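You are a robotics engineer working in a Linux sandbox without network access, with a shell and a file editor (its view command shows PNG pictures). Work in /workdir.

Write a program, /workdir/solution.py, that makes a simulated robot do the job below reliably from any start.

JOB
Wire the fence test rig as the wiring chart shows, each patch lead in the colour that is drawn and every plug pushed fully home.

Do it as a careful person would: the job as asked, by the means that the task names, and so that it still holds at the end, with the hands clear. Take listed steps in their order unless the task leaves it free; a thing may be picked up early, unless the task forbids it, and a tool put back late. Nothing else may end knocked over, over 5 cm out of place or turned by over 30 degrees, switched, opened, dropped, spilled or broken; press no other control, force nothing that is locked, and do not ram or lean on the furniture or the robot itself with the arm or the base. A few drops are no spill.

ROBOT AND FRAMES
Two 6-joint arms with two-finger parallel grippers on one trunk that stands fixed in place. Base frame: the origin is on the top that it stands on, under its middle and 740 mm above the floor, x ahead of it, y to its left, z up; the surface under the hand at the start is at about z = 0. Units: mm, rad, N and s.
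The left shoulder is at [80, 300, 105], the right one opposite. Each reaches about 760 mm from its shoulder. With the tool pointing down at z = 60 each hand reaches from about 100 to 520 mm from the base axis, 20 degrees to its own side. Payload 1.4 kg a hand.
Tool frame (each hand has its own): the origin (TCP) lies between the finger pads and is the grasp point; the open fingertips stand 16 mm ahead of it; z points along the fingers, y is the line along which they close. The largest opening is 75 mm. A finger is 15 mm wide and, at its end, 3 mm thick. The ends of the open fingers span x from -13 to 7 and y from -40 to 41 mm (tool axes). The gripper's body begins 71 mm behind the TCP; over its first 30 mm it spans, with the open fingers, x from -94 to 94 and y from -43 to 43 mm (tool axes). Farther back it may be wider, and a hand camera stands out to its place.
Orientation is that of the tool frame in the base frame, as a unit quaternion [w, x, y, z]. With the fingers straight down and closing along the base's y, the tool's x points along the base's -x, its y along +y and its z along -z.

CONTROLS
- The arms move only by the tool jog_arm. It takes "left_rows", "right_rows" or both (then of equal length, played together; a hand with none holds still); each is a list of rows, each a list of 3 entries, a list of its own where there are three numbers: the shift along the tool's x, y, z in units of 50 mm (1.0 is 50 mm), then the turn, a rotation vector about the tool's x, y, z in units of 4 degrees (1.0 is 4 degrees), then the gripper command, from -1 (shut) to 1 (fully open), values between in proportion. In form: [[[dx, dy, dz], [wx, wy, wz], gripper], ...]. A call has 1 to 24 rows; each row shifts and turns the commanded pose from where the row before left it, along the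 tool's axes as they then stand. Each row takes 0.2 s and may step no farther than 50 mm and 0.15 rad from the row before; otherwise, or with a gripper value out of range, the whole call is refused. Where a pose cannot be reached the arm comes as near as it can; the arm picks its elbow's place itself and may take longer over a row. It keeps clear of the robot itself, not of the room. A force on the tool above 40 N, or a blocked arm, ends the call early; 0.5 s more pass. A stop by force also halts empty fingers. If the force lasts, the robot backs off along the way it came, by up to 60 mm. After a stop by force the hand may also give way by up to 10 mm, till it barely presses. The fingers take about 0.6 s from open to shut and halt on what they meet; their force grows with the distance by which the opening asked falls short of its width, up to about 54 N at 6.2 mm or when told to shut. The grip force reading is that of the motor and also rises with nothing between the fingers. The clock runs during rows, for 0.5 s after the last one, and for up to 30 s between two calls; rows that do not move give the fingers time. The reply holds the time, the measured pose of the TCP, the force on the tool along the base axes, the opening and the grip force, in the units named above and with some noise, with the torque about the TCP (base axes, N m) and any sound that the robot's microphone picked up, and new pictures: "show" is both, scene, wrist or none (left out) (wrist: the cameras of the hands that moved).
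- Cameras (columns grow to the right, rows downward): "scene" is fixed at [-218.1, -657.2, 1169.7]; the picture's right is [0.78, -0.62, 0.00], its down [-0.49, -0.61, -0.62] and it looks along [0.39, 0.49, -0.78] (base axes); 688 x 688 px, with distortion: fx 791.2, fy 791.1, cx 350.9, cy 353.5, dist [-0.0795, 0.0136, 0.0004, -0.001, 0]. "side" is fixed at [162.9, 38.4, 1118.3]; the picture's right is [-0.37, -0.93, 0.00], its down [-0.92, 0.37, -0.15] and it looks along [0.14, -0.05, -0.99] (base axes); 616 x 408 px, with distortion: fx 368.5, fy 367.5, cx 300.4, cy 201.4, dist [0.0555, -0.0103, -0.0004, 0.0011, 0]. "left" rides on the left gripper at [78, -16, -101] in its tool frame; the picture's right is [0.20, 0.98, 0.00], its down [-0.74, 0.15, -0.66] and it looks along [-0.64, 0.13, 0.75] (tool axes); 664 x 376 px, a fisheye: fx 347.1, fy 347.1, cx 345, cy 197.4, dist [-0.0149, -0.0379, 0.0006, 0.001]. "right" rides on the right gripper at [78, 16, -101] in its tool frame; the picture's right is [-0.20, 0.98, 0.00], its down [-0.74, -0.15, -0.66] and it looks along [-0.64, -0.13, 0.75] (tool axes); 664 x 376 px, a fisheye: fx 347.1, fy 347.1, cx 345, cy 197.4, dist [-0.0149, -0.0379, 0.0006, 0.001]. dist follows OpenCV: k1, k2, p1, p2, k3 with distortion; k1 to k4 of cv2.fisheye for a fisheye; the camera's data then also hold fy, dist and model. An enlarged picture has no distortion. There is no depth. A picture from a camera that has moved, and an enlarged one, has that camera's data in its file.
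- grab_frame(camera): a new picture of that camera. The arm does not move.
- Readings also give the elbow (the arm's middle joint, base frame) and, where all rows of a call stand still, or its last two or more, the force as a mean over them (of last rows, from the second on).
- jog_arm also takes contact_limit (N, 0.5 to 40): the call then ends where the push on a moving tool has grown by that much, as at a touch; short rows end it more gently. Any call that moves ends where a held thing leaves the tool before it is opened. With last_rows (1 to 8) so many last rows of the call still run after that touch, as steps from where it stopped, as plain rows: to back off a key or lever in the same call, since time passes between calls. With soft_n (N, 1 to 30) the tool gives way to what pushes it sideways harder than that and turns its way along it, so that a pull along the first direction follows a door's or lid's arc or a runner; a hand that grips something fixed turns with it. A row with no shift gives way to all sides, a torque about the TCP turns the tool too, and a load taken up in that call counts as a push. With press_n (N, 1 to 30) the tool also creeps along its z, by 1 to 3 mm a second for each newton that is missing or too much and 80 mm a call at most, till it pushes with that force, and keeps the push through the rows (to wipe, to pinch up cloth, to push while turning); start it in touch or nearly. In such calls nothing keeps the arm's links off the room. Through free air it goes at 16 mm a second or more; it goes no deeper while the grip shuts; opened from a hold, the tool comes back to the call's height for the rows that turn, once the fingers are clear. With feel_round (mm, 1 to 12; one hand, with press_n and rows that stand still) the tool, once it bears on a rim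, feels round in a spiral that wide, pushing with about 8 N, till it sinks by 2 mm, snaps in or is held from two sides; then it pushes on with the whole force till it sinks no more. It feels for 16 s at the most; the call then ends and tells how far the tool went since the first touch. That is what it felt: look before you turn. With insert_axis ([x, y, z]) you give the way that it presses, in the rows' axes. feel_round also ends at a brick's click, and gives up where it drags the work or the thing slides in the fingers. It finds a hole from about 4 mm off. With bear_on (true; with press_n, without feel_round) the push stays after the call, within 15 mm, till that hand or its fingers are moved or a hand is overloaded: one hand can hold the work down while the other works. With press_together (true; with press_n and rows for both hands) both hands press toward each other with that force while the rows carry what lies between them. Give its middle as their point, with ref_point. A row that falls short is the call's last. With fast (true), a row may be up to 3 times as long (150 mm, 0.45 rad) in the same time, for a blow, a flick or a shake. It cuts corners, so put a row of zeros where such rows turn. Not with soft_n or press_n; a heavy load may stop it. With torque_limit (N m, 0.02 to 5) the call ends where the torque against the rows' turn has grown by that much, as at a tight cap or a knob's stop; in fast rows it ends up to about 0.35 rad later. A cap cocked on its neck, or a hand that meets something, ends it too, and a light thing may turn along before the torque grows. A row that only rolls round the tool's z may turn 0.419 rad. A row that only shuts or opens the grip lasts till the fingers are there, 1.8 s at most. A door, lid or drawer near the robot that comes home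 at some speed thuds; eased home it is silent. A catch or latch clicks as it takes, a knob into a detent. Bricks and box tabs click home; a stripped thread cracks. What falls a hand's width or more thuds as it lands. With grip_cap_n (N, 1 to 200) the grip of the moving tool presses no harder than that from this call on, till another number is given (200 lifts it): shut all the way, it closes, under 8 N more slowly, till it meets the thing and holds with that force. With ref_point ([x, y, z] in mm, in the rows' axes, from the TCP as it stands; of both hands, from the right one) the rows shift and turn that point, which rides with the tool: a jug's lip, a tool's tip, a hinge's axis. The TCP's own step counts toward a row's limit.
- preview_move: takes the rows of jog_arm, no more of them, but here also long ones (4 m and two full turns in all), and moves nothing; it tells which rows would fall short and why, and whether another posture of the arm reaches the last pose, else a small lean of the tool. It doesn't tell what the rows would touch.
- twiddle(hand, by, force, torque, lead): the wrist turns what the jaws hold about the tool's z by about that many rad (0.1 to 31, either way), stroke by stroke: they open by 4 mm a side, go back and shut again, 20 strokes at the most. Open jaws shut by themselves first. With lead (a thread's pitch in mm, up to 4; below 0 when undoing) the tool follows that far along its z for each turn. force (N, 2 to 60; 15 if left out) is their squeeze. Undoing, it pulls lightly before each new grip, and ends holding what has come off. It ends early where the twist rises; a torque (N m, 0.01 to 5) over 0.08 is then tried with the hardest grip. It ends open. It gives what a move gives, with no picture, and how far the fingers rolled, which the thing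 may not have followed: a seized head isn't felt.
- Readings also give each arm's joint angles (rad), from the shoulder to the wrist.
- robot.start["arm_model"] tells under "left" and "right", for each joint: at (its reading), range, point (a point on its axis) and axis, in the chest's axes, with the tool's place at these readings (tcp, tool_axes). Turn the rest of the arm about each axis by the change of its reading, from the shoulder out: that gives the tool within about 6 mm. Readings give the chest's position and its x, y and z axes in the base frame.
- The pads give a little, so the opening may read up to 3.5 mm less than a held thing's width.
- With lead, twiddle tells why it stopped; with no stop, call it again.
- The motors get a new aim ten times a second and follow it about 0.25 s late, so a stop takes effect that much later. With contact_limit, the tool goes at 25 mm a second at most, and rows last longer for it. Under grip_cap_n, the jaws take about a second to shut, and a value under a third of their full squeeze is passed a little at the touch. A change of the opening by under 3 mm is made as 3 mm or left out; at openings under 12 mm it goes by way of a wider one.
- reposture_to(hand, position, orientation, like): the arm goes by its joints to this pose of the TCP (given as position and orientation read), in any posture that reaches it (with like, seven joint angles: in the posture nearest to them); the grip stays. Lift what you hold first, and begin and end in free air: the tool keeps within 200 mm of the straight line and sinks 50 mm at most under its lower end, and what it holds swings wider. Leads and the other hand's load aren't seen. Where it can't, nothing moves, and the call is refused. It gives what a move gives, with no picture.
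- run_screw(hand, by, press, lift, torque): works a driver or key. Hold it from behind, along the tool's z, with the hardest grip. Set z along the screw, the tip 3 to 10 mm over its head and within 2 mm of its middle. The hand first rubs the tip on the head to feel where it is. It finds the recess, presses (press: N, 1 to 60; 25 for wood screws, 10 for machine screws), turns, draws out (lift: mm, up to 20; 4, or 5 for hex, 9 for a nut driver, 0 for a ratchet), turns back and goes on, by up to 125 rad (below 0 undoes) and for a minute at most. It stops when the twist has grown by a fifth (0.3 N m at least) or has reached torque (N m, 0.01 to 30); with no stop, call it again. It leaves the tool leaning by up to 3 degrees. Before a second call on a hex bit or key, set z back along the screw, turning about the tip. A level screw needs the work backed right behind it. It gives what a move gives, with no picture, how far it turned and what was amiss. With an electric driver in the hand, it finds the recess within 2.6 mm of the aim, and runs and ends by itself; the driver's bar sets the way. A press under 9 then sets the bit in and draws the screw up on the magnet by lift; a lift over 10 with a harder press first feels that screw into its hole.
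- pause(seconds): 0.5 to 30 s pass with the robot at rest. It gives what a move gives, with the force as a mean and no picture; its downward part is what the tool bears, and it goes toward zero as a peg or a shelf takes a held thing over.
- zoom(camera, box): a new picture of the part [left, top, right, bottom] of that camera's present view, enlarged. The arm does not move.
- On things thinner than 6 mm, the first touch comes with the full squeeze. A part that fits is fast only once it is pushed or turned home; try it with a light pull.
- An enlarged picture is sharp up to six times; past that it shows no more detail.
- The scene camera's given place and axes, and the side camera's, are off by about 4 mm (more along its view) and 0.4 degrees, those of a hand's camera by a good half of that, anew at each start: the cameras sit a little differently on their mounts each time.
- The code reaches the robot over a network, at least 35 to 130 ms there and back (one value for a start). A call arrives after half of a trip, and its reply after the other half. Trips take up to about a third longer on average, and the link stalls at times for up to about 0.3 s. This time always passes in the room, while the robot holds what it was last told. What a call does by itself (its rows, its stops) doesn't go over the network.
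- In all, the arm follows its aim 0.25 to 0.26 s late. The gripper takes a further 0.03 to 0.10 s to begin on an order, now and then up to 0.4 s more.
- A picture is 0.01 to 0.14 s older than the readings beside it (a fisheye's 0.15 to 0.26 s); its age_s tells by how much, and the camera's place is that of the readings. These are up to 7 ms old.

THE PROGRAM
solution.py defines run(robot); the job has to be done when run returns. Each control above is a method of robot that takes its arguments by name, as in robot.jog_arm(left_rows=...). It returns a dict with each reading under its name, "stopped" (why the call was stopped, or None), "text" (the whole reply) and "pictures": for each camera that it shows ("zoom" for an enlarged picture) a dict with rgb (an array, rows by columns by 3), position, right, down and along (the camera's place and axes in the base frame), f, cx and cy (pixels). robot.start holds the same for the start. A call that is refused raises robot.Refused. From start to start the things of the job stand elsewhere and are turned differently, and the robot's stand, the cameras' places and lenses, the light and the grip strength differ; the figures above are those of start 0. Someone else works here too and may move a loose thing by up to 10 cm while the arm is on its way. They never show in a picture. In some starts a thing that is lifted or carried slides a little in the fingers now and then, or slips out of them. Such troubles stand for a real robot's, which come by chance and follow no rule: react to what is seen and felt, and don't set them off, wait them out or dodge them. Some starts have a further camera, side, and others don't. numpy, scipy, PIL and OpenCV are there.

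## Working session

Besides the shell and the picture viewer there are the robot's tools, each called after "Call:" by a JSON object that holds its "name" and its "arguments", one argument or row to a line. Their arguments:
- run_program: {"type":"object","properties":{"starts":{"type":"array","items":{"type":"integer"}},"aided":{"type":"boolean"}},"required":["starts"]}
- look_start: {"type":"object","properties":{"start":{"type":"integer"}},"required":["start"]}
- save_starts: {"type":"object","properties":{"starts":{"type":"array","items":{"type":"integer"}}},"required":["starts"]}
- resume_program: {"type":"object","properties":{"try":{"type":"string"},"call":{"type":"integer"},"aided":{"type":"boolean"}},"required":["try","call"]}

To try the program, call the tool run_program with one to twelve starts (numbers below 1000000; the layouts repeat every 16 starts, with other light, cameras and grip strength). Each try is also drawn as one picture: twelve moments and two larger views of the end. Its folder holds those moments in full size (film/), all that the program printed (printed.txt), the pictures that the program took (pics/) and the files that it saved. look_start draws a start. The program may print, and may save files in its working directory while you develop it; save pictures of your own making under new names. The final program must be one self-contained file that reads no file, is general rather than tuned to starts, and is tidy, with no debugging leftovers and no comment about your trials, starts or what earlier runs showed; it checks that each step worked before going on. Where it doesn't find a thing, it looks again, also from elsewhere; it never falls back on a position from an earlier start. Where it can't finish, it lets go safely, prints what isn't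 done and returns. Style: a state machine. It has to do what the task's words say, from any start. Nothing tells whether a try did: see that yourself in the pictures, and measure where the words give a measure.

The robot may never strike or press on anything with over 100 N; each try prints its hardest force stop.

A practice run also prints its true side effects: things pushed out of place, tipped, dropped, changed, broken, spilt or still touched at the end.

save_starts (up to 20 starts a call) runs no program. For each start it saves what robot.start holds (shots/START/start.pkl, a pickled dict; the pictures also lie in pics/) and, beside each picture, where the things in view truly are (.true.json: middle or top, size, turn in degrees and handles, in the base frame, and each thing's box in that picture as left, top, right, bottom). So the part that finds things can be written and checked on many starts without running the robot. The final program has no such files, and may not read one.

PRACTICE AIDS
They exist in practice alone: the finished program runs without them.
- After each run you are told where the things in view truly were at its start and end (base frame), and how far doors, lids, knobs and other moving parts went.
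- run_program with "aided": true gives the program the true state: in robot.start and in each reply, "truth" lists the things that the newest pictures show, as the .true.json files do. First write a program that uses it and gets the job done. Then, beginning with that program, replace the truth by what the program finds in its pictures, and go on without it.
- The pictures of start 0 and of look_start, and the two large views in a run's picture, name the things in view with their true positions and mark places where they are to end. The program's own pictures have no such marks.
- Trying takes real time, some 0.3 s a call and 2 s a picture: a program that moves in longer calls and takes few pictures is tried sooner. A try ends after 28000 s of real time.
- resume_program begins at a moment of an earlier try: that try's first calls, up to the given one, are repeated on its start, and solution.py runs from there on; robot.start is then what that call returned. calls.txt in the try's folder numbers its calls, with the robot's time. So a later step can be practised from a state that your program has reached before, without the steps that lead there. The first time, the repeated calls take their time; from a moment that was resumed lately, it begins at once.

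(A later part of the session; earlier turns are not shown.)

```bash
cd /workdir; ls; ls runs | tail -5; wc -l src/*.py dev/*; cat dev/mk.sh; cat dev/dbg.py
```

```text
__pycache__
dev
pics
runs
shots
solution.py
src
start0
v
010_start0
011_start0
012_start0
013_start0
014_start0
      210 src/m1_geom.py
      324 src/m2_rig.py
      230 src/m3_bench.py
      107 src/m4_fit.py
      214 src/m5_arms.py
      244 src/m6_plan.py
      320 src/m7_job.py
       19 dev/b1.py
      114 dev/base.py
       29 dev/c1.py
       22 dev/c2.py
       22 dev/c3.py
       20 dev/c4.py
       12 dev/c5.py
        1 dev/cal0.pkl
     1337 dev/caldata.pkl
       52 dev/d1.py
       93 dev/dbg.py
       25 dev/e1.py
       22 dev/e10.py
       30 dev/e11.py
       46 dev/e12.py
       17 dev/e13.py
       32 dev/e2.py
       36 dev/e3.py
       17 dev/e4.py
       19 dev/e5.py
       15 dev/e6.py
       16 dev/e7.py
       18 dev/e8.py
       21 dev/e9.py
        4 dev/f1.py
       19 dev/f2.py
       10 dev/f3.py
       16 dev/f4.py
       35 dev/f5.py
       34 dev/fitj.py
       31 dev/fitj2.py
       13 dev/fr.py
       12 dev/fr2.py
       33 dev/k1.py
        3 dev/mk.sh
        1 dev/model0.py
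       19 dev/rect.py
        3 dev/s1.py
        7 dev/s2.py
       23 dev/s3.py
    19638 dev/sfm.pkl
       51 dev/sfm.py
    19391 dev/sfm2.pkl
       68 dev/sfm2.py
       12 dev/sheet.py
       54 dev/t.py
    43161 total
#!/bin/bash
# usage: mk.sh [python statements appended]
cd /workdir; cat src/m*.py dev/dbg.py > solution.py; for a in "$@"; do echo "$a" >> solution.py; done; python -m py_compile solution.py && wc -l solution.py


# ======== development harness (not part of the final program)
import pickle, time, traceback, os
np.set_printoptions(precision=1, suppress=True, linewidth=200)
LOG, NOTES, SNAPS = [], [], []
STOP_AFTER = 99
def say(*a):
    NOTES.append('[%d] ' % len(LOG) + ' '.join(str(x) for x in a))
_print = print
def print(*a):
    say('PRINT', *a); _print('[%d]' % len(LOG), *a)
class Rec:
    def __init__(s, robot, replay=()):
        s.r = robot; s.Refused = robot.Refused; s.replay = list(replay); s.start = robot.start
    def __getattr__(s, name):
        def call(**kw):
            rep = s.replay.pop(0)[2] if s.replay else getattr(s.r, name)(**kw)
            LOG.append((name, kw, rep))
            if rep.get('stopped') or 'out of reach' in rep['text']: say('STOP', rep.get('stopped'), [k + str(v) for k, v in rep.items() if 'reach' in k])
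            if rep.get('heard'): say('heard', rep['heard'])
            return rep
        return call
def top_image(job):
    b = job.bench; im = np.clip(b.rgb[..., ::-1] * 150, 0, 255).astype(np.uint8).copy(); im[b.quality == 0] = (70, 30, 70)
    P = lambda p: tuple(int(round(x)) for x in Bench.cell(np.asarray(p)[:2]))
    for n in SOCKETS: cv2.circle(im, P(job.rig.socket(n)), 5, (255, 255, 255), -1 if n in job.cell.filled else 1)
    for l in job.leads:
        for p in (l.path if l.path is not None else [])[::2]: cv2.circle(im, P(p), 1, (255, 255, 255), -1)
        for k in l.loose: cv2.putText(im, 'LR'[k], P(l.ends[k].at(34)), 0, 0.4, (255, 255, 255), 1)
    for c in COLOURS:
        for p in b.plugs(c): cv2.arrowedLine(im, P(p.position), P(p.at(28)), (255, 255, 0), 1)
    m = job.move
    if m: cv2.arrowedLine(im, P(m.plug.position), P(job.rig.socket(m.socket) if m.spot is None else m.spot), (0, 255, 255), 1, tipLength=0.05)
    cv2.putText(im, 'move %d call %d' % (job.moves, len(LOG)), (5, 20), 0, 0.6, (255, 255, 255), 1)
    return im
def draw_fit(v, p):
    im = np.clip(v.rgb[..., ::-1], 0, 255).astype(np.uint8).copy()
    pl, _, _ = plug_edges((v.origin - p.position) @ p.axes)
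    for x in v.pixels(p.position + pl @ p.axes.T):
        if np.isfinite(x).all(): cv2.circle(im, (int(x[0] * 16), int(x[1] * 16)), 28, (255, 255, 0), -1, cv2.LINE_AA, 4)
    im = im[::-1, ::-1].copy(); cv2.putText(im, '%d %s %.2f' % (len(LOG), CUR[0], p.score), (5, 30), 0, 1.0, (0, 255, 255), 2)
    return im
CUR = ['']
def wrapf(owner, name, after):
    f = owner[name] if isinstance(owner, dict) else getattr(owner, name)
    def g(*a, **k):
        r = f(*a, **k); after(r, *a, **k); return r
    if isinstance(owner, dict): owner[name] = g
    else: setattr(owner, name, g)
def _fit(p, v, g, *a, **k):
    say('  fit %.2f' % p.score, p.colour, p.position, 'moved', (p.position - g.position) @ g.axes, np.degrees(turn_vector(g.axes.T @ p.axes)), 'in hand', (p.position - v.tcp) @ v.tool @ tool_axes(0, PLUGGING_TILT).T)
    cv2.imwrite('fit_%04d.jpg' % len(LOG), draw_fit(v, p))
wrapf(globals(), 'fit_plug', _fit)
wrapf(globals(), 'socket_shift', lambda r, *a: say('  ring', r))
wrapf(Arm, 'settle', lambda r, s, p, rot: say('  settle err', s.pose[0] - p, 'bias', s.bias * 1000, 'fric', s.friction * 1000))
wrapf(Arm, 'slide', lambda r, s, p, rot, *a: say('  slide err', s.pose[0] - p, np.degrees(turn_vector(s.pose[1] @ rot.T)), 'tipz %.1f' % (s.pose[0] + s.pose[1] @ FINGERTIP)[2]))
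wrapf(Arm, 'grip', lambda r, s, o: say('  grip', o, s.width, s.cell.reply[s.hand + '_grip_force']))
wrapf(Job, 'push', lambda r, s, f, *a: say('  push', f, s.tip(), s.cell.reply.get(s.arm.hand + '_mean force')))
def _state(name):
    f = getattr(Job, name)
    def g(s):
        CUR[0] = name; t0 = time.process_time(); n0 = len(LOG)
        if name == 'survey' and s.moves >= STOP_AFTER: f(s); s.move = None; cv2.imwrite('top_end.jpg', top_image(s)); return State.FINISH
        r = f(s); extra = ''
        if name == 'choose':
            m = s.move if r is State.INSPECT else None; s.move, keep = m, s.move
            cv2.imwrite('top_%04d.jpg' % len(LOG), top_image(s)); s.move = keep
            if m: extra = 'MOVE %d: %s %s end %d u=%.0f hd=%.0f -> %s %s' % (s.moves, m.hand, m.lead.colour, m.end, s.rig.along(m.plug.position), np.degrees(m.plug.heading), m.socket, '' if m.spot is None else 'spot u=%.0f tilt %.1f %s' % (s.rig.along(m.spot), m.tilt, m.backward))
        if name == 'calibrate':
            for h in HANDS:
                a = s.calibration.values[s.calibration._part(h)]; say('  ', h, np.degrees(a[:6]), np.degrees(a[6:9]), a[9:12], np.degrees(a[12:15]), a[15:])
            extra = str(s.calibration.values[-3:] * [1, 1, 57.3]) + ' tips %d posts %d sightings %s' % (len(s.calibration.fingertips), len(s.posts), [len(x[0]) for x in s.calibration.sightings.values()])
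        if name in ('aim', 'seek') and s.arm.held is not None and s.hole is not None: extra = 'tip %s' % s.tip()
        say(name, '->', r.name, 't=%.0f cpu=%.1f calls=%d' % (s.cell.reply['time'], time.process_time() - t0, len(LOG) - n0), extra)
        return r
    setattr(Job, name, g)
for _s in State:
    if _s is not State.DONE: _state(_s.name.lower())
REPLAY = None
def run(robot):
    t0 = time.time(); replay = []; start = robot.start
    if REPLAY:
        old = pickle.load(open('/workdir/runs/%s/log.pkl' % REPLAY[0], 'rb')); start = old[0]; replay = old[1][:REPLAY[1]]
    rec = Rec(robot, replay); rec.start = start
    try:
        job = Job(rec); job.run()
    except Exception:
        print(traceback.format_exc()[-1500:])
    finally:
        say('real %.0f s' % (time.time() - t0))
        open('notes.txt', 'w').write('\n'.join(NOTES) + '\n')
        pickle.dump((start, LOG), open('log.pkl', 'wb'))
```

```bash
cd /workdir; cat src/m1_geom.py src/m2_rig.py
```

```text
"""Wires the fence test rig with the two arms, guided by the hand cameras.

The arms calibrate themselves on the rig's sockets. Then, lead by lead: map the bench, trace the
cables to pair the plugs, pick up a plug, measure how it sits in the fingers, find the socket's
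hole with a light touch, push until it snaps home and check it. Units: mm, rad, N.
"""
import dataclasses
import enum
import itertools
import math

import cv2
import numpy as np
from scipy.spatial import cKDTree
from scipy.spatial.transform import Rotation

HANDS = ('left', 'right')
UP = np.array([0., 0., 1.])


# ---------------------------------------------------------------- geometry

def unit(v):
    v = np.asarray(v, float)
    return v / (np.linalg.norm(v, axis=-1, keepdims=True) + 1e-12)


def wrap(angle):
    return (angle + math.pi) % (2 * math.pi) - math.pi


def skew(a):
    return np.array([[0., -a[2], a[1]], [a[2], 0., -a[0]], [-a[1], a[0], 0.]])


def turn(vector):
    """Rotation matrix of a rotation vector."""
    angle = math.sqrt(vector[0] ** 2 + vector[1] ** 2 + vector[2] ** 2)
    if angle < 1e-12:
        return np.eye(3)
    k = skew(vector) / angle
    return np.eye(3) + math.sin(angle) * k + (1 - math.cos(angle)) * k @ k


def turn_vector(matrix):
    return Rotation.from_matrix(matrix).as_rotvec()


def level(heading):
    """Level unit vector with that heading."""
    return np.array([math.cos(heading), math.sin(heading), 0.])


def tool_axes(heading, tilt):
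    """Tool orientation with the fingers tilted from straight down toward that heading."""
    return turn(UP * heading) @ turn([0., -tilt, 0.]) @ np.diag([-1., 1., -1.])


def sample(image, pixels, border=0.):
    """Bilinear look-up at pixels of shape (..., 2)."""
    flat = np.nan_to_num(pixels.reshape(-1, 2), nan=-1e4).astype(np.float32)
    count = len(flat)
    padded = np.zeros((-(-count // 512) * 512, 2), np.float32)
    padded[:count] = np.clip(flat, -1e4, 1e4)
    out = cv2.remap(image, padded.reshape(-1, 512, 2), None, cv2.INTER_LINEAR,
                    borderMode=cv2.BORDER_CONSTANT, borderValue=(border,) * 4)
    return out.reshape((-1,) + image.shape[2:])[:count].reshape(pixels.shape[:-1] + image.shape[2:])


def blur(image, sigma):
    return cv2.GaussianBlur(image, (0, 0), sigma)


class Chain:
    """Kinematics of one arm, over its six moving joints."""
    MOVING = [0, 1, 3, 4, 5, 6]

    def __init__(self, start, hand):
        model, chest = start['arm_model'][hand], np.array(start['chest position'], float)
        self.home = np.array(model['at'], float)[self.MOVING]
        self.limits = np.array(model['range'], float)[self.MOVING]
        self.points = np.array(model['point'], float)[self.MOVING] + chest
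        self.axes = unit(np.array(model['axis'], float)[self.MOVING])
        self.tcp = np.array(model['tcp'], float) + chest
        self.tool = Rotation.from_matrix(np.array(model['tool_axes'], float).T).as_matrix()

    def links(self, q):
        """TCP, tool axes, and each joint's axis and a point on it."""
        rot, shift, axes, points = np.eye(3), np.zeros(3), [], []
        for axis, point, angle in zip(self.axes, self.points, q - self.home):
            axes.append(rot @ axis)
            points.append(rot @ point + shift)
            step = turn(axis * angle)
            shift = shift + rot @ (point - step @ point)
            rot = rot @ step
        return rot @ self.tcp + shift, rot @ self.tool, np.array(axes), np.array(points)

    def pose(self, q):
        return self.links(q)[:2]

    def jacobian(self, q, offset=(0., 0., 0.)):
        """Shift (rows 0-2) and turn (rows 3-5) per joint, of a point given in the tool frame."""
        tcp, rot, axes, points = self.links(q)
        return np.vstack([np.cross(axes, tcp + rot @ offset - points).T, axes.T])

    def solve(self, position, rot, guess):
        """Joint angles for a pose, and their least distance to a limit (negative: out of reach)."""
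        q, weight = np.array(guess, float), np.array([1., 1., 1., 200., 200., 200.])
        for _ in range(30):
            tcp, now, axes, points = self.links(q)
            error = np.r_[position - tcp, turn_vector(rot @ now.T)] * weight
            if np.linalg.norm(error) < 0.02:
                break
            jac = np.vstack([np.cross(axes, tcp - points).T, axes.T]) * weight[:, None]
            step = np.linalg.solve(jac.T @ jac + 25 * np.eye(6), jac.T @ error)
            q += step * min(1., 0.5 / np.abs(step).max())
        return q, self.margin(q) if np.linalg.norm(error) < 0.5 else -1.

    def margin(self, q):
        return min((q - self.limits[:, 0]).min(), (self.limits[:, 1] - q).min())


class View:
    """A hand camera's picture. `origin` and `axes` (columns: right, down, along) are its true pose."""

    def __init__(self, picture, hand, postures, opening):
        self.rgb = np.asarray(picture['rgb'], np.float32)
        self.hand, self.postures, self.joints, self.opening = hand, postures, postures[hand], opening
        self.focal = np.array([picture['f'], picture.get('fy', picture['f'])], float)
        self.centre = np.array([picture['cx'], picture['cy']], float) - 0.5
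        self.fisheye = np.array(picture['dist'], float) if picture.get('model') == 'fisheye' else None
        self.origin = self.axes = self.tcp = self.tool = None

    def _bend(self, angle):
        k, t = self.fisheye, angle * angle
        return angle * (1 + t * (k[0] + t * (k[1] + t * (k[2] + t * k[3]))))

    def pixels(self, points):
        """Pixels of base-frame points; NaN behind the camera or past the lens's edge."""
        local = (np.asarray(points, float) - self.origin) @ self.axes
        radius = np.hypot(local[..., 0], local[..., 1]) + 1e-9
        angle = np.arctan2(radius, local[..., 2])
        reach = np.tan(np.minimum(angle, 1.4)) if self.fisheye is None else self._bend(angle)
        reach = np.where(angle < 1.02, reach, np.nan)
        return local[..., :2] * (reach / radius)[..., None] * self.focal + self.centre

    def local_rays(self, pixels):
        """Unit rays in the camera's own axes."""
        plane = (np.asarray(pixels, float) - self.centre) / self.focal
        radius = np.linalg.norm(plane, axis=-1) + 1e-9
        angle = np.arctan(radius)
        if self.fisheye is not None:
            for _ in range(8):
                angle = angle + radius - self._bend(angle)
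        return np.concatenate([plane * (np.sin(angle) / radius)[..., None], np.cos(angle)[..., None]], -1)

    def at_height(self, pixels, height):
        """Where the pixels' rays meet a level plane."""
        rays = self.local_rays(pixels) @ self.axes.T
        return self.origin + rays * ((height - self.origin[2]) / np.minimum(rays[..., 2], -0.02))[..., None]

    def shows(self, points, margin=0.):
        pixels, size = np.nan_to_num(self.pixels(points), nan=-1e4), np.array(self.rgb.shape[1::-1])
        return ((pixels >= margin) & (pixels <= size - 1 - margin)).all(-1)

    def hidden_by_hand(self, margin=0.004):
        """Mask of the picture's part that the camera's own gripper covers (margin in rad)."""
        mask = np.zeros(self.rgb.shape[:2], np.uint8)
        half = self.opening / 2
        parts = [np.vstack([box_corners((x0, x1), (side * half, side * (half + thick)), (z,))
                            for z, x0, x1, thick in FINGER[k:k + 2]]) for side in (-1, 1) for k in range(3)]
        parts.append(box_corners((-94., 22.), (-max(half + 22, 34), max(half + 22, 34)), (-101., -69.)))
        for part in parts:
            local = (self.tcp + part @ self.tool.T - self.origin) @ self.axes
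            flat = local[:, :2] / np.maximum(local[:, 2:], 5.)
            hull = cv2.convexHull(flat.astype(np.float32))[:, 0]
            steps = np.linspace(0, 1, 24, endpoint=False)[None, :, None]
            line = (hull[:, None] * (1 - steps) + np.roll(hull, -1, 0)[:, None] * steps).reshape(-1, 2)
            if self.fisheye is not None:
                radius = np.linalg.norm(line, axis=1, keepdims=True) + 1e-9
                line = line / radius * self._bend(np.minimum(np.arctan(radius), 1.3))
            cv2.fillPoly(mask, [np.round(line * self.focal + self.centre).astype(np.int32)], 1)
        grow = 2 * round(margin * self.focal[0]) + 1
        return cv2.dilate(mask, cv2.getStructuringElement(cv2.MORPH_ELLIPSE, (grow, grow))) > 0


# ---------------------------------------------------------------- the hand's shape (tool frame)

FINGERTIP = np.array([6.5, 0., 15.3])  # the lowest point of the shut fingers, as their camera sees it
FINGER = np.array([  # sections of one finger: z, x from, x to, thickness
    [15., -13., 7., 2.5], [0., -22., 9., 4.], [-56., -64., 19., 21.], [-71., -94., 21., 21.]])


def box_corners(*sides):
    return np.array(list(itertools.product(*sides)), float)


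def hand_cloud(opening):
    """Points all over the hand: its fingers (first), the gripper's body, its motor and the camera."""
    def block(*spans):
        return box_corners(*[np.linspace(low, high, math.ceil((high - low) / 16) + 1) for low, high in spans])

    half, fingers = opening / 2, []
    for z in np.linspace(15., -71., 12):
        front, back, thick = [np.interp(-z, -FINGER[:, 0], FINGER[:, k]) for k in (1, 2, 3)]
        fingers.append(box_corners(np.linspace(front, back, 4), (-half - thick, half + thick), (z,)))
    wide = max(44., half + 22.)
    return np.vstack(fingers + [block((-94., 22.), (-wide, wide), (-101., -71.)),
                                block((-72., -8.), (-32., 32.), (-190., -101.)),
                                block((74., 101.), (-31., 31.), (-123., -96.))])


# ---------------------------------------------------------------- the rig

SOCKET_HEIGHT, DISC_RADIUS = 35., 8.9
SOCKETS = {  # name: (distance along the row from its left end, colour of the disc)
    'SOLAR +': (0., 'red'), 'SOLAR -': (34., 'black'),
    'BATTERY +': (110., 'red'), 'BATTERY -': (144., 'black'),
    'PV +': (222., 'red'), 'PV -': (256., 'black'), 'BAT +': (290., 'red'), 'BAT -': (324., 'black'),
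    'OUT +': (358., 'red'), 'OUT -': (392., 'black'),
    'ENERGISER -': (471., 'black'), 'ENERGISER +': (505., 'red'),
    'ENERGISER EARTH': (539., 'green'), 'ENERGISER FENCE': (573., 'yellow'),
    'METER FENCE': (650., 'yellow'), 'METER EARTH': (684., 'green')}
CHART = [  # the wiring chart: left socket, right socket, colour of the lead
    ('SOLAR +', 'PV +', 'red'), ('SOLAR -', 'PV -', 'black'),
    ('BATTERY +', 'BAT +', 'red'), ('BATTERY -', 'BAT -', 'black'),
    ('OUT +', 'ENERGISER +', 'red'), ('OUT -', 'ENERGISER -', 'black'),
    ('ENERGISER EARTH', 'METER EARTH', 'green'), ('ENERGISER FENCE', 'METER FENCE', 'yellow')]
BOXES = np.array([  # rig frame (x into the fronts, y to the left, z up): low corner, high corner
    [[0, -59, 0], [75, 25, 74]], [[0, -171, 0], [75, -83, 98]], [[0, -419, 0], [75, -195, 84]],
    [[0, -601, 0], [75, -443, 110]], [[0, -709, 0], [75, -625, 94]],
    [[40, -72, 60], [75, 38, 215]],  # the solar panel
    [[95, -720, 0], [200, 40, 500]]], float)  # the chart's board


class Rig:
    """Pose of the row of boxes: the origin lies on the bench under its leftmost socket."""

    def __init__(self, x, y, heading):
        self.origin, self.heading = np.array([x, y, 0.]), heading
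        self.axes = turn(UP * heading)

    def to_base(self, points):
        return np.asarray(points, float) @ self.axes.T + self.origin

    def to_rig(self, points):
        return (np.asarray(points, float) - self.origin) @ self.axes

    def socket(self, name):
        return self.to_base([0., -SOCKETS[name][0], SOCKET_HEIGHT])

    def along(self, point):
        """How far to the right of the leftmost socket a point lies."""
        return -self.to_rig(point)[..., 1]


def obstacles(filled):
    """The boxes and the plugs in those sockets, as low and high corners in the rig's frame."""
    plugs = [[[-38., -SOCKETS[name][0] - 7.5, SOCKET_HEIGHT - 7.5], [0., -SOCKETS[name][0] + 7.5, SOCKET_HEIGHT + 7.5]]
             for name in filled]
    return np.concatenate([BOXES, np.reshape(plugs, (-1, 2, 3))])


def colour_maps(rgb):
    """How red, green and yellow each pixel is: above 1 for the full colour, about 0 for grey."""
    r, g, b = np.moveaxis(rgb, -1, 0)
    total = r + g + b + 30.
    return {'red': (r - np.maximum(g, b) - 2 * np.maximum(g - b, 0)) / total / 0.2,
            'green': (g - np.maximum(r, b)) / total / 0.09,
            'yellow': (np.minimum(r, g) - b) / total / 0.2}


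def find_controller(view):
    """The controller's three red discs, known by their blue surround and spacing: [(name, pixel)]."""
    red, discs = colour_maps(view.rgb)['red'], []
    blue = (view.rgb[..., 2] - view.rgb[..., 0]) / (view.rgb.sum(-1) + 30.) > 0.12
    count, _, stats, middles = cv2.connectedComponentsWithStats((red > 0.35).astype(np.uint8))
    around = np.array([[math.cos(a), math.sin(a)] for a in np.linspace(0, 2 * math.pi, 16, endpoint=False)])
    for (_, _, width, height, area), middle in zip(stats[1:], middles[1:]):
        if (area > max(15, 0.45 * width * height) and max(width, height) < 2.5 * min(width, height)
                and sample(blue.astype(np.float32), middle + around * [width, height] * 0.8).mean() > 0.7):
            discs.append((view.at_height(middle, SOCKET_HEIGHT), middle))
    discs.sort(key=lambda disc: -disc[0][1])
    for a, b, c in itertools.combinations(discs, 3):
        if 100 < np.linalg.norm(a[0] - c[0]) < 180 and np.linalg.norm((a[0] + c[0]) / 2 - b[0]) < 5:
            return list(zip(('PV +', 'BAT +', 'OUT +'), (a[1], b[1], c[1])))
    return []


def face_pixels(view, rig, flat):
    """Pixels of points (y, z of the rig) on the boxes' fronts."""
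    return view.pixels(rig.to_base(np.concatenate([np.zeros(flat.shape[:-1] + (1,)), flat], -1)))


def locate_disc(view, rig, name, reach):
    """Pixel of an empty socket's middle, within reach of where it is expected, by its symmetry; or None."""
    middle, step = np.array([-SOCKETS[name][0], SOCKET_HEIGHT]), 0.25
    line = np.arange(-reach - 14, reach + 14.01, step)
    patch = blur(sample(view.rgb, face_pixels(view, rig, middle + np.stack(np.meshgrid(line, line), -1))), 1.5)
    angles = np.linspace(0, 2 * math.pi, 24, endpoint=False)
    polar = np.arange(0.8, 11.7, 0.7)[:, None, None] * np.stack([np.cos(angles), np.sin(angles)], 1)

    def rings(shifts):
        return sample(patch, (shifts[..., None, None, :] + polar - line[0]) / step)

    def roundness(values):
        values = values - values.mean((-3, -2), keepdims=True)
        return (values.mean(-2) ** 2).mean((-2, -1)) / ((values ** 2).mean((-3, -2, -1)) + 2.)

    grid = np.arange(-reach, reach + 0.01, 1.)
    shifts = np.stack(np.meshgrid(grid, grid), -1).reshape(-1, 2)
    shift = shifts[roundness(rings(shifts)).argmax()]
    for _ in range(4):
        values = rings(shift + np.array([[0, 0], [step, 0], [-step, 0], [0, step], [0, -step]]))
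        odd = values - np.roll(values, 12, 2)
        odd = (odd - odd.mean(1, keepdims=True)).reshape(5, -1)
        slope = np.stack([odd[1] - odd[2], odd[3] - odd[4]], 1) / (2 * step)
        shift = shift - np.clip(np.linalg.solve(slope.T @ slope + np.eye(2), slope.T @ odd[0]), -0.7, 0.7)
    values = rings(shift)
    tints = {colour: tint.mean() for colour, tint in colour_maps(values[5:9]).items()}
    seen = max(tints, key=tints.get) if max(tints.values()) > 0.3 else 'black'
    if roundness(values) < 0.72 or seen != SOCKETS[name][1]:
        return None
    return face_pixels(view, rig, middle + shift)


def measure_sockets(view, rig, reach):
    """The empty sockets that show whole and large enough: [(name, pixel)]."""
    found, hidden = [], view.hidden_by_hand().astype(np.float32)
    for name in SOCKETS:
        ray = rig.socket(name) - view.origin
        grain = np.linalg.norm(ray) / view.focal[0] / max(unit(ray) @ rig.axes[:, 0], 0.01)
        outline = view.pixels(rig.socket(name) + box_corners((0,), (-9, 0, 9), (-9, 0, 9)) @ rig.axes.T)
        if grain < 2.2 and sample(hidden, outline, 1.).max() == 0:
            found.append((name, locate_disc(view, rig, name, reach)))
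    return [(name, pixel) for name, pixel in found if pixel is not None]


def rim_points(view, rig, name, shift, reach, hidden):
    """Edge points between a socket's disc and its white outline, on spokes from the presumed middle.

    Returns each spoke's direction (y, z of the rig) and how far outside the nominal radius the edge lies.
    """
    angles = np.linspace(0, 2 * math.pi, 60, endpoint=False)
    spokes = np.stack([np.cos(angles), np.sin(angles)], 1)
    middle = np.array([-SOCKETS[name][0], SOCKET_HEIGHT]) + shift
    grain = np.linalg.norm(rig.socket(name) - view.origin) / view.focal[0]
    step = max(0.06, grain / 3)
    radii = np.arange(-reach - 3 * step, reach + 3.01 * step, step)
    flat = middle + spokes[:, None] * (DISC_RADIUS + radii)[None, :, None]
    pixels = view.pixels(rig.to_base(np.concatenate([np.zeros(flat.shape[:2] + (1,)), flat], -1)))
    white = sample(view.rgb.min(-1), pixels)
    free = sample(hidden.astype(np.float32), pixels, 1.).max(1) == 0
    slope = cv2.GaussianBlur(np.gradient(white, axis=1), (5, 1), 1.)
    best = slope[:, 2:-2].argmax(1) + 2
    rows = np.arange(len(best))
    before, peak, after = slope[rows, best - 1], slope[rows, best], slope[rows, best + 1]
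    offset = radii[best] + step * 0.5 * (before - after) / np.minimum(before - 2 * peak + after, -1e-6)
    good = free & (peak >= before) & (peak >= after) & (peak * max(grain, 0.2) / step > 4.)
    return spokes[good], offset[good]


def fit_rim(spokes, offsets, tolerance, free_radius):
    """Robust shift of a circle (and change of its radius) from edge offsets; also the inlier mask."""
    design = np.c_[spokes, np.ones(len(spokes))]
    damping = np.diag([1e-3, 1e-3, 1e-3 if free_radius else 30.])
    picks = np.random.default_rng(0).integers(len(spokes), size=(80, 3))
    trials = np.linalg.solve(design[picks].transpose(0, 2, 1) @ design[picks] + damping,
                             design[picks].transpose(0, 2, 1) @ offsets[picks][..., None])[..., 0]
    solution = trials[(np.abs(trials @ design.T - offsets) < tolerance).sum(1).argmax()]
    for _ in range(3):
        inliers = np.abs(design @ solution - offsets) < tolerance
        solution = np.linalg.solve(design[inliers].T @ design[inliers] + damping, design[inliers].T @ offsets[inliers])
    return solution, inliers


def find_fingertip(views, side):
    """An open finger's outer corner, dark in all these views: its tool-frame place and camera ray; or None."""
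    step, corner = 0.2, FINGERTIP + [0., side * (views[0].opening / 2 + 1.9), 0.]
    out, ahead = np.meshgrid(np.arange(-16, 16, step), np.arange(-26, 12, step))
    plane = corner + np.stack([0 * out, side * out, ahead], -1)
    patches = [np.log(sample(view.rgb.max(-1), view.pixels(view.tcp + plane @ view.tool.T)) + 20.) for view in views]
    patch = blur(np.percentile(patches, 65, axis=0).astype(np.float32), 1.2)
    outline = np.array([(0.19 * back, -back, 1., 0.19) for back in np.linspace(1., 13., 16)]
                       + [(across, -0.2, 0., 1.) for across in np.linspace(-1.7, -0.6, 8)])
    shifts = box_corners(np.arange(-9, 9, step), np.arange(-10, 10, step))[:, None]
    outside, inside = [sample(patch, (shifts + outline[:, :2] + way * outline[:, 2:] + [16, 26]) / step)
                       for way in (0.4, -0.4)]
    contrast = np.tanh((outside - inside) / 0.6).mean(1)
    if contrast.max() < 0.15:
        return None
    view, shift = views[0], shifts[contrast.argmax(), 0]
    return corner, unit(view.tcp + view.tool @ (corner + [0., side * shift[0], shift[1]]) - view.origin) @ view.axes


class Calibration:
    """Estimates the errors of the arms' kinematics, the cameras' mounts and the rig's pose.

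    Per arm: 6 joint zeros, 3 sags, the camera's shift and turn in the tool frame, the hand's length.
    Last come the rig's x, y and heading.
    """
    ARM = 16
    SPREAD = np.array(([0.035] * 6 + [0.004] * 3 + [2.2] * 3 + [0.003] * 3 + [4.]) * 2 + [100., 100., 0.05])
    PLAY = np.array([0.0022, 0.0014, 0.001, 0.0024, 0.0018, 0.0024])  # of each joint, from view to view

    def __init__(self, start):
        self.chains = {hand: Chain(start, hand) for hand in HANDS}
        self.mounts = {}
        for hand in HANDS:
            picture, rot = start['pictures'][hand], orientation(start, hand)
            axes = np.array([picture['right'], picture['down'], picture['along']], float).T
            self.mounts[hand] = (rot.T @ (np.array(picture['position']) - start[hand + '_position']),
                                 Rotation.from_matrix(rot.T @ axes).as_matrix())
        self.values, self.prior = np.zeros_like(self.SPREAD), np.zeros_like(self.SPREAD)
        self.sightings, self.fingertips, self.rig = {}, [], None

    def _part(self, hand):
        return slice(self.ARM * HANDS.index(hand), self.ARM * (HANDS.index(hand) + 1))

    def _levers(self, hand, q):
        """Gravity's lever about the three pitch joints, of order 1."""
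        tcp, _, axes, points = self.chains[hand].links(q)
        weights = np.array([0.3 * points[2] + 0.5 * points[3] + 0.2 * tcp, 0.7 * points[3] + 0.3 * tcp,
                            0.5 * points[5] + 0.5 * tcp]) - points[1:4]
        return (weights[:, 0] * axes[1:4, 1] - weights[:, 1] * axes[1:4, 0]) / [250., 250., 100.]

    def error(self, hand, q):
        """True minus read joint angles."""
        values = self.values[self._part(hand)]
        return values[:6] + np.r_[0., values[6:9] * self._levers(hand, q), 0., 0.]

    def links(self, hand, q):
        """True TCP, tool axes, joint axes and points on them, at these readings."""
        tcp, tool, axes, points = self.chains[hand].links(q + self.error(hand, q))
        return tcp + tool[:, 2] * self.values[self._part(hand)][15], tool, axes, points

    def tool_pose(self, hand, q):
        return self.links(hand, q)[:2]

    def joints_for(self, hand, position, rot, guess):
        """Readings at which the tool truly has that pose, and their margin to the joints' limits."""
        true, margin = self.chains[hand].solve(position - rot[:, 2] * self.values[self._part(hand)][15], rot, guess)
        read = true - self.error(hand, true)
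        return read, min(margin, self.chains[hand].margin(read))

    def mount(self, hand):
        values, (origin, axes) = self.values[self._part(hand)], self.mounts[hand]
        return origin + values[9:12], turn(values[12:15]) @ axes

    def place(self, view):
        """Gives a view its true pose."""
        origin, axes = self.mount(view.hand)
        view.tcp, view.tool = self.tool_pose(view.hand, view.joints)
        view.origin, view.axes = view.tcp + view.tool @ origin, view.tool @ axes
        return view

    def note(self, view, sockets):
        if sockets:
            self.sightings[view] = ([name for name, _ in sockets], view.local_rays([pixel for _, pixel in sockets]))

    def guess_rig(self):
        """First pose of the rig, from the sightings' rays at the sockets' height."""
        along, places = [], []
        for view, (names, rays) in self.sightings.items():
            rays = rays @ view.axes.T
            places += list(view.origin + rays * ((SOCKET_HEIGHT - view.origin[2]) / rays[:, 2:]))
            along += [SOCKETS[name][0] for name in names]
        step, origin = np.polyfit(along, np.array(places)[:, :2], 1)
        self.values[-3:] = [origin[0], origin[1], math.atan2(step[0], -step[1])]
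        self.prior[-3:-1], self.rig = origin, Rig(*self.values[-3:])

    @staticmethod
    def _ray_terms(origin, axes, points, rays):
        """Angular residuals of measured rays, and their change per shift and turn of the camera."""
        offsets = points - origin
        distance, rays = np.linalg.norm(offsets, axis=1), rays @ axes.T
        first = unit(np.cross(rays, axes[:, 1]))
        across = np.stack([first, np.cross(rays, first)], 1)
        residual = np.einsum('nij,nj->ni', across, unit(offsets)).ravel()
        slope = np.concatenate([-across / distance[:, None, None], np.cross(across, rays[:, None])], 2)
        return residual, slope.reshape(-1, 6)

    def _view_terms(self, view):
        names, rays = self.sightings[view]
        self.place(view)
        points = np.array([self.rig.socket(name) for name in names])
        residual, slope = self._ray_terms(view.origin, view.axes, points, rays)
        _, _, axes, pivots = self.links(view.hand, view.joints)
        joints = slope @ np.vstack([np.cross(axes, view.origin - pivots).T, axes.T])
        shifts, jac = slope[:, :3] @ view.tool, np.zeros((len(residual), len(self.values)))
        jac[:, self._part(view.hand)] = np.c_[joints, joints[:, 1:4] * self._levers(view.hand, view.joints),
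                                              shifts, slope[:, 3:] @ view.tool, shifts[:, 2]]
        swing = np.repeat(np.cross(UP, points - self.rig.origin), 2, 0)
        jac[:, -3:] = -np.c_[slope[:, :2], (slope[:, :3] * swing).sum(1)]
        return residual, jac, joints * self.PLAY

    def solve(self, noise=0.15):
        """Robust least squares over all sightings (noise in pixels). Returns their median misfit in rad."""
        for _ in range(6):
            normal = np.diag(self.SPREAD ** -2.)
            gradient, misfits = normal @ (self.values - self.prior), []
            for view in self.sightings:
                residual, jac, scatter = self._view_terms(view)
                variance, shared = np.full(len(residual), (noise / view.focal[0]) ** 2 + 1e-4 ** 2), scatter @ scatter.T
                loose = shared * 400 + np.diag(variance)
                own = (variance * np.linalg.solve(loose, residual)).reshape(-1, 2)
                variance = variance + np.repeat((own ** 2).sum(1), 2) / 2
                weight = np.linalg.inv(shared + np.diag(variance))
                weight /= max(1., residual @ weight @ residual / (3. * len(residual)))
                normal, gradient = normal + jac.T @ weight @ jac, gradient + jac.T @ weight @ residual
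                misfits += list(np.linalg.norm(residual.reshape(-1, 2), axis=1))
            for hand, corner, ray in self.fingertips:
                residual, slope = self._ray_terms(*self.mount(hand), corner[None], ray[None])
                jac = np.zeros((2, len(self.values)))
                jac[:, self._part(hand)][:, 9:15] = slope / 0.001
                normal, gradient = normal + jac.T @ jac, gradient + jac.T @ residual / 0.001
            self.values -= np.linalg.solve(normal, gradient)
            self.rig = Rig(*self.values[-3:])
        for view in self.sightings:
            self.place(view)
        return float(np.median(misfits))


def orientation(reply, hand):
    w, x, y, z = reply[hand + '_orientation']
    return Rotation.from_quat([x, y, z, w]).as_matrix()


def read_joints(reply, hand, chain):
    """The joint readings, refined by the finer reading of the TCP's position."""
    q = np.array(reply[hand + '_joint angles'], float)[Chain.MOVING]
    jac = chain.jacobian(q)[:3]
    gap = np.array(reply[hand + '_position']) - chain.pose(q)[0]
    return q + jac.T @ np.linalg.solve(jac @ jac.T + 1e4 * np.eye(3), gap)
```

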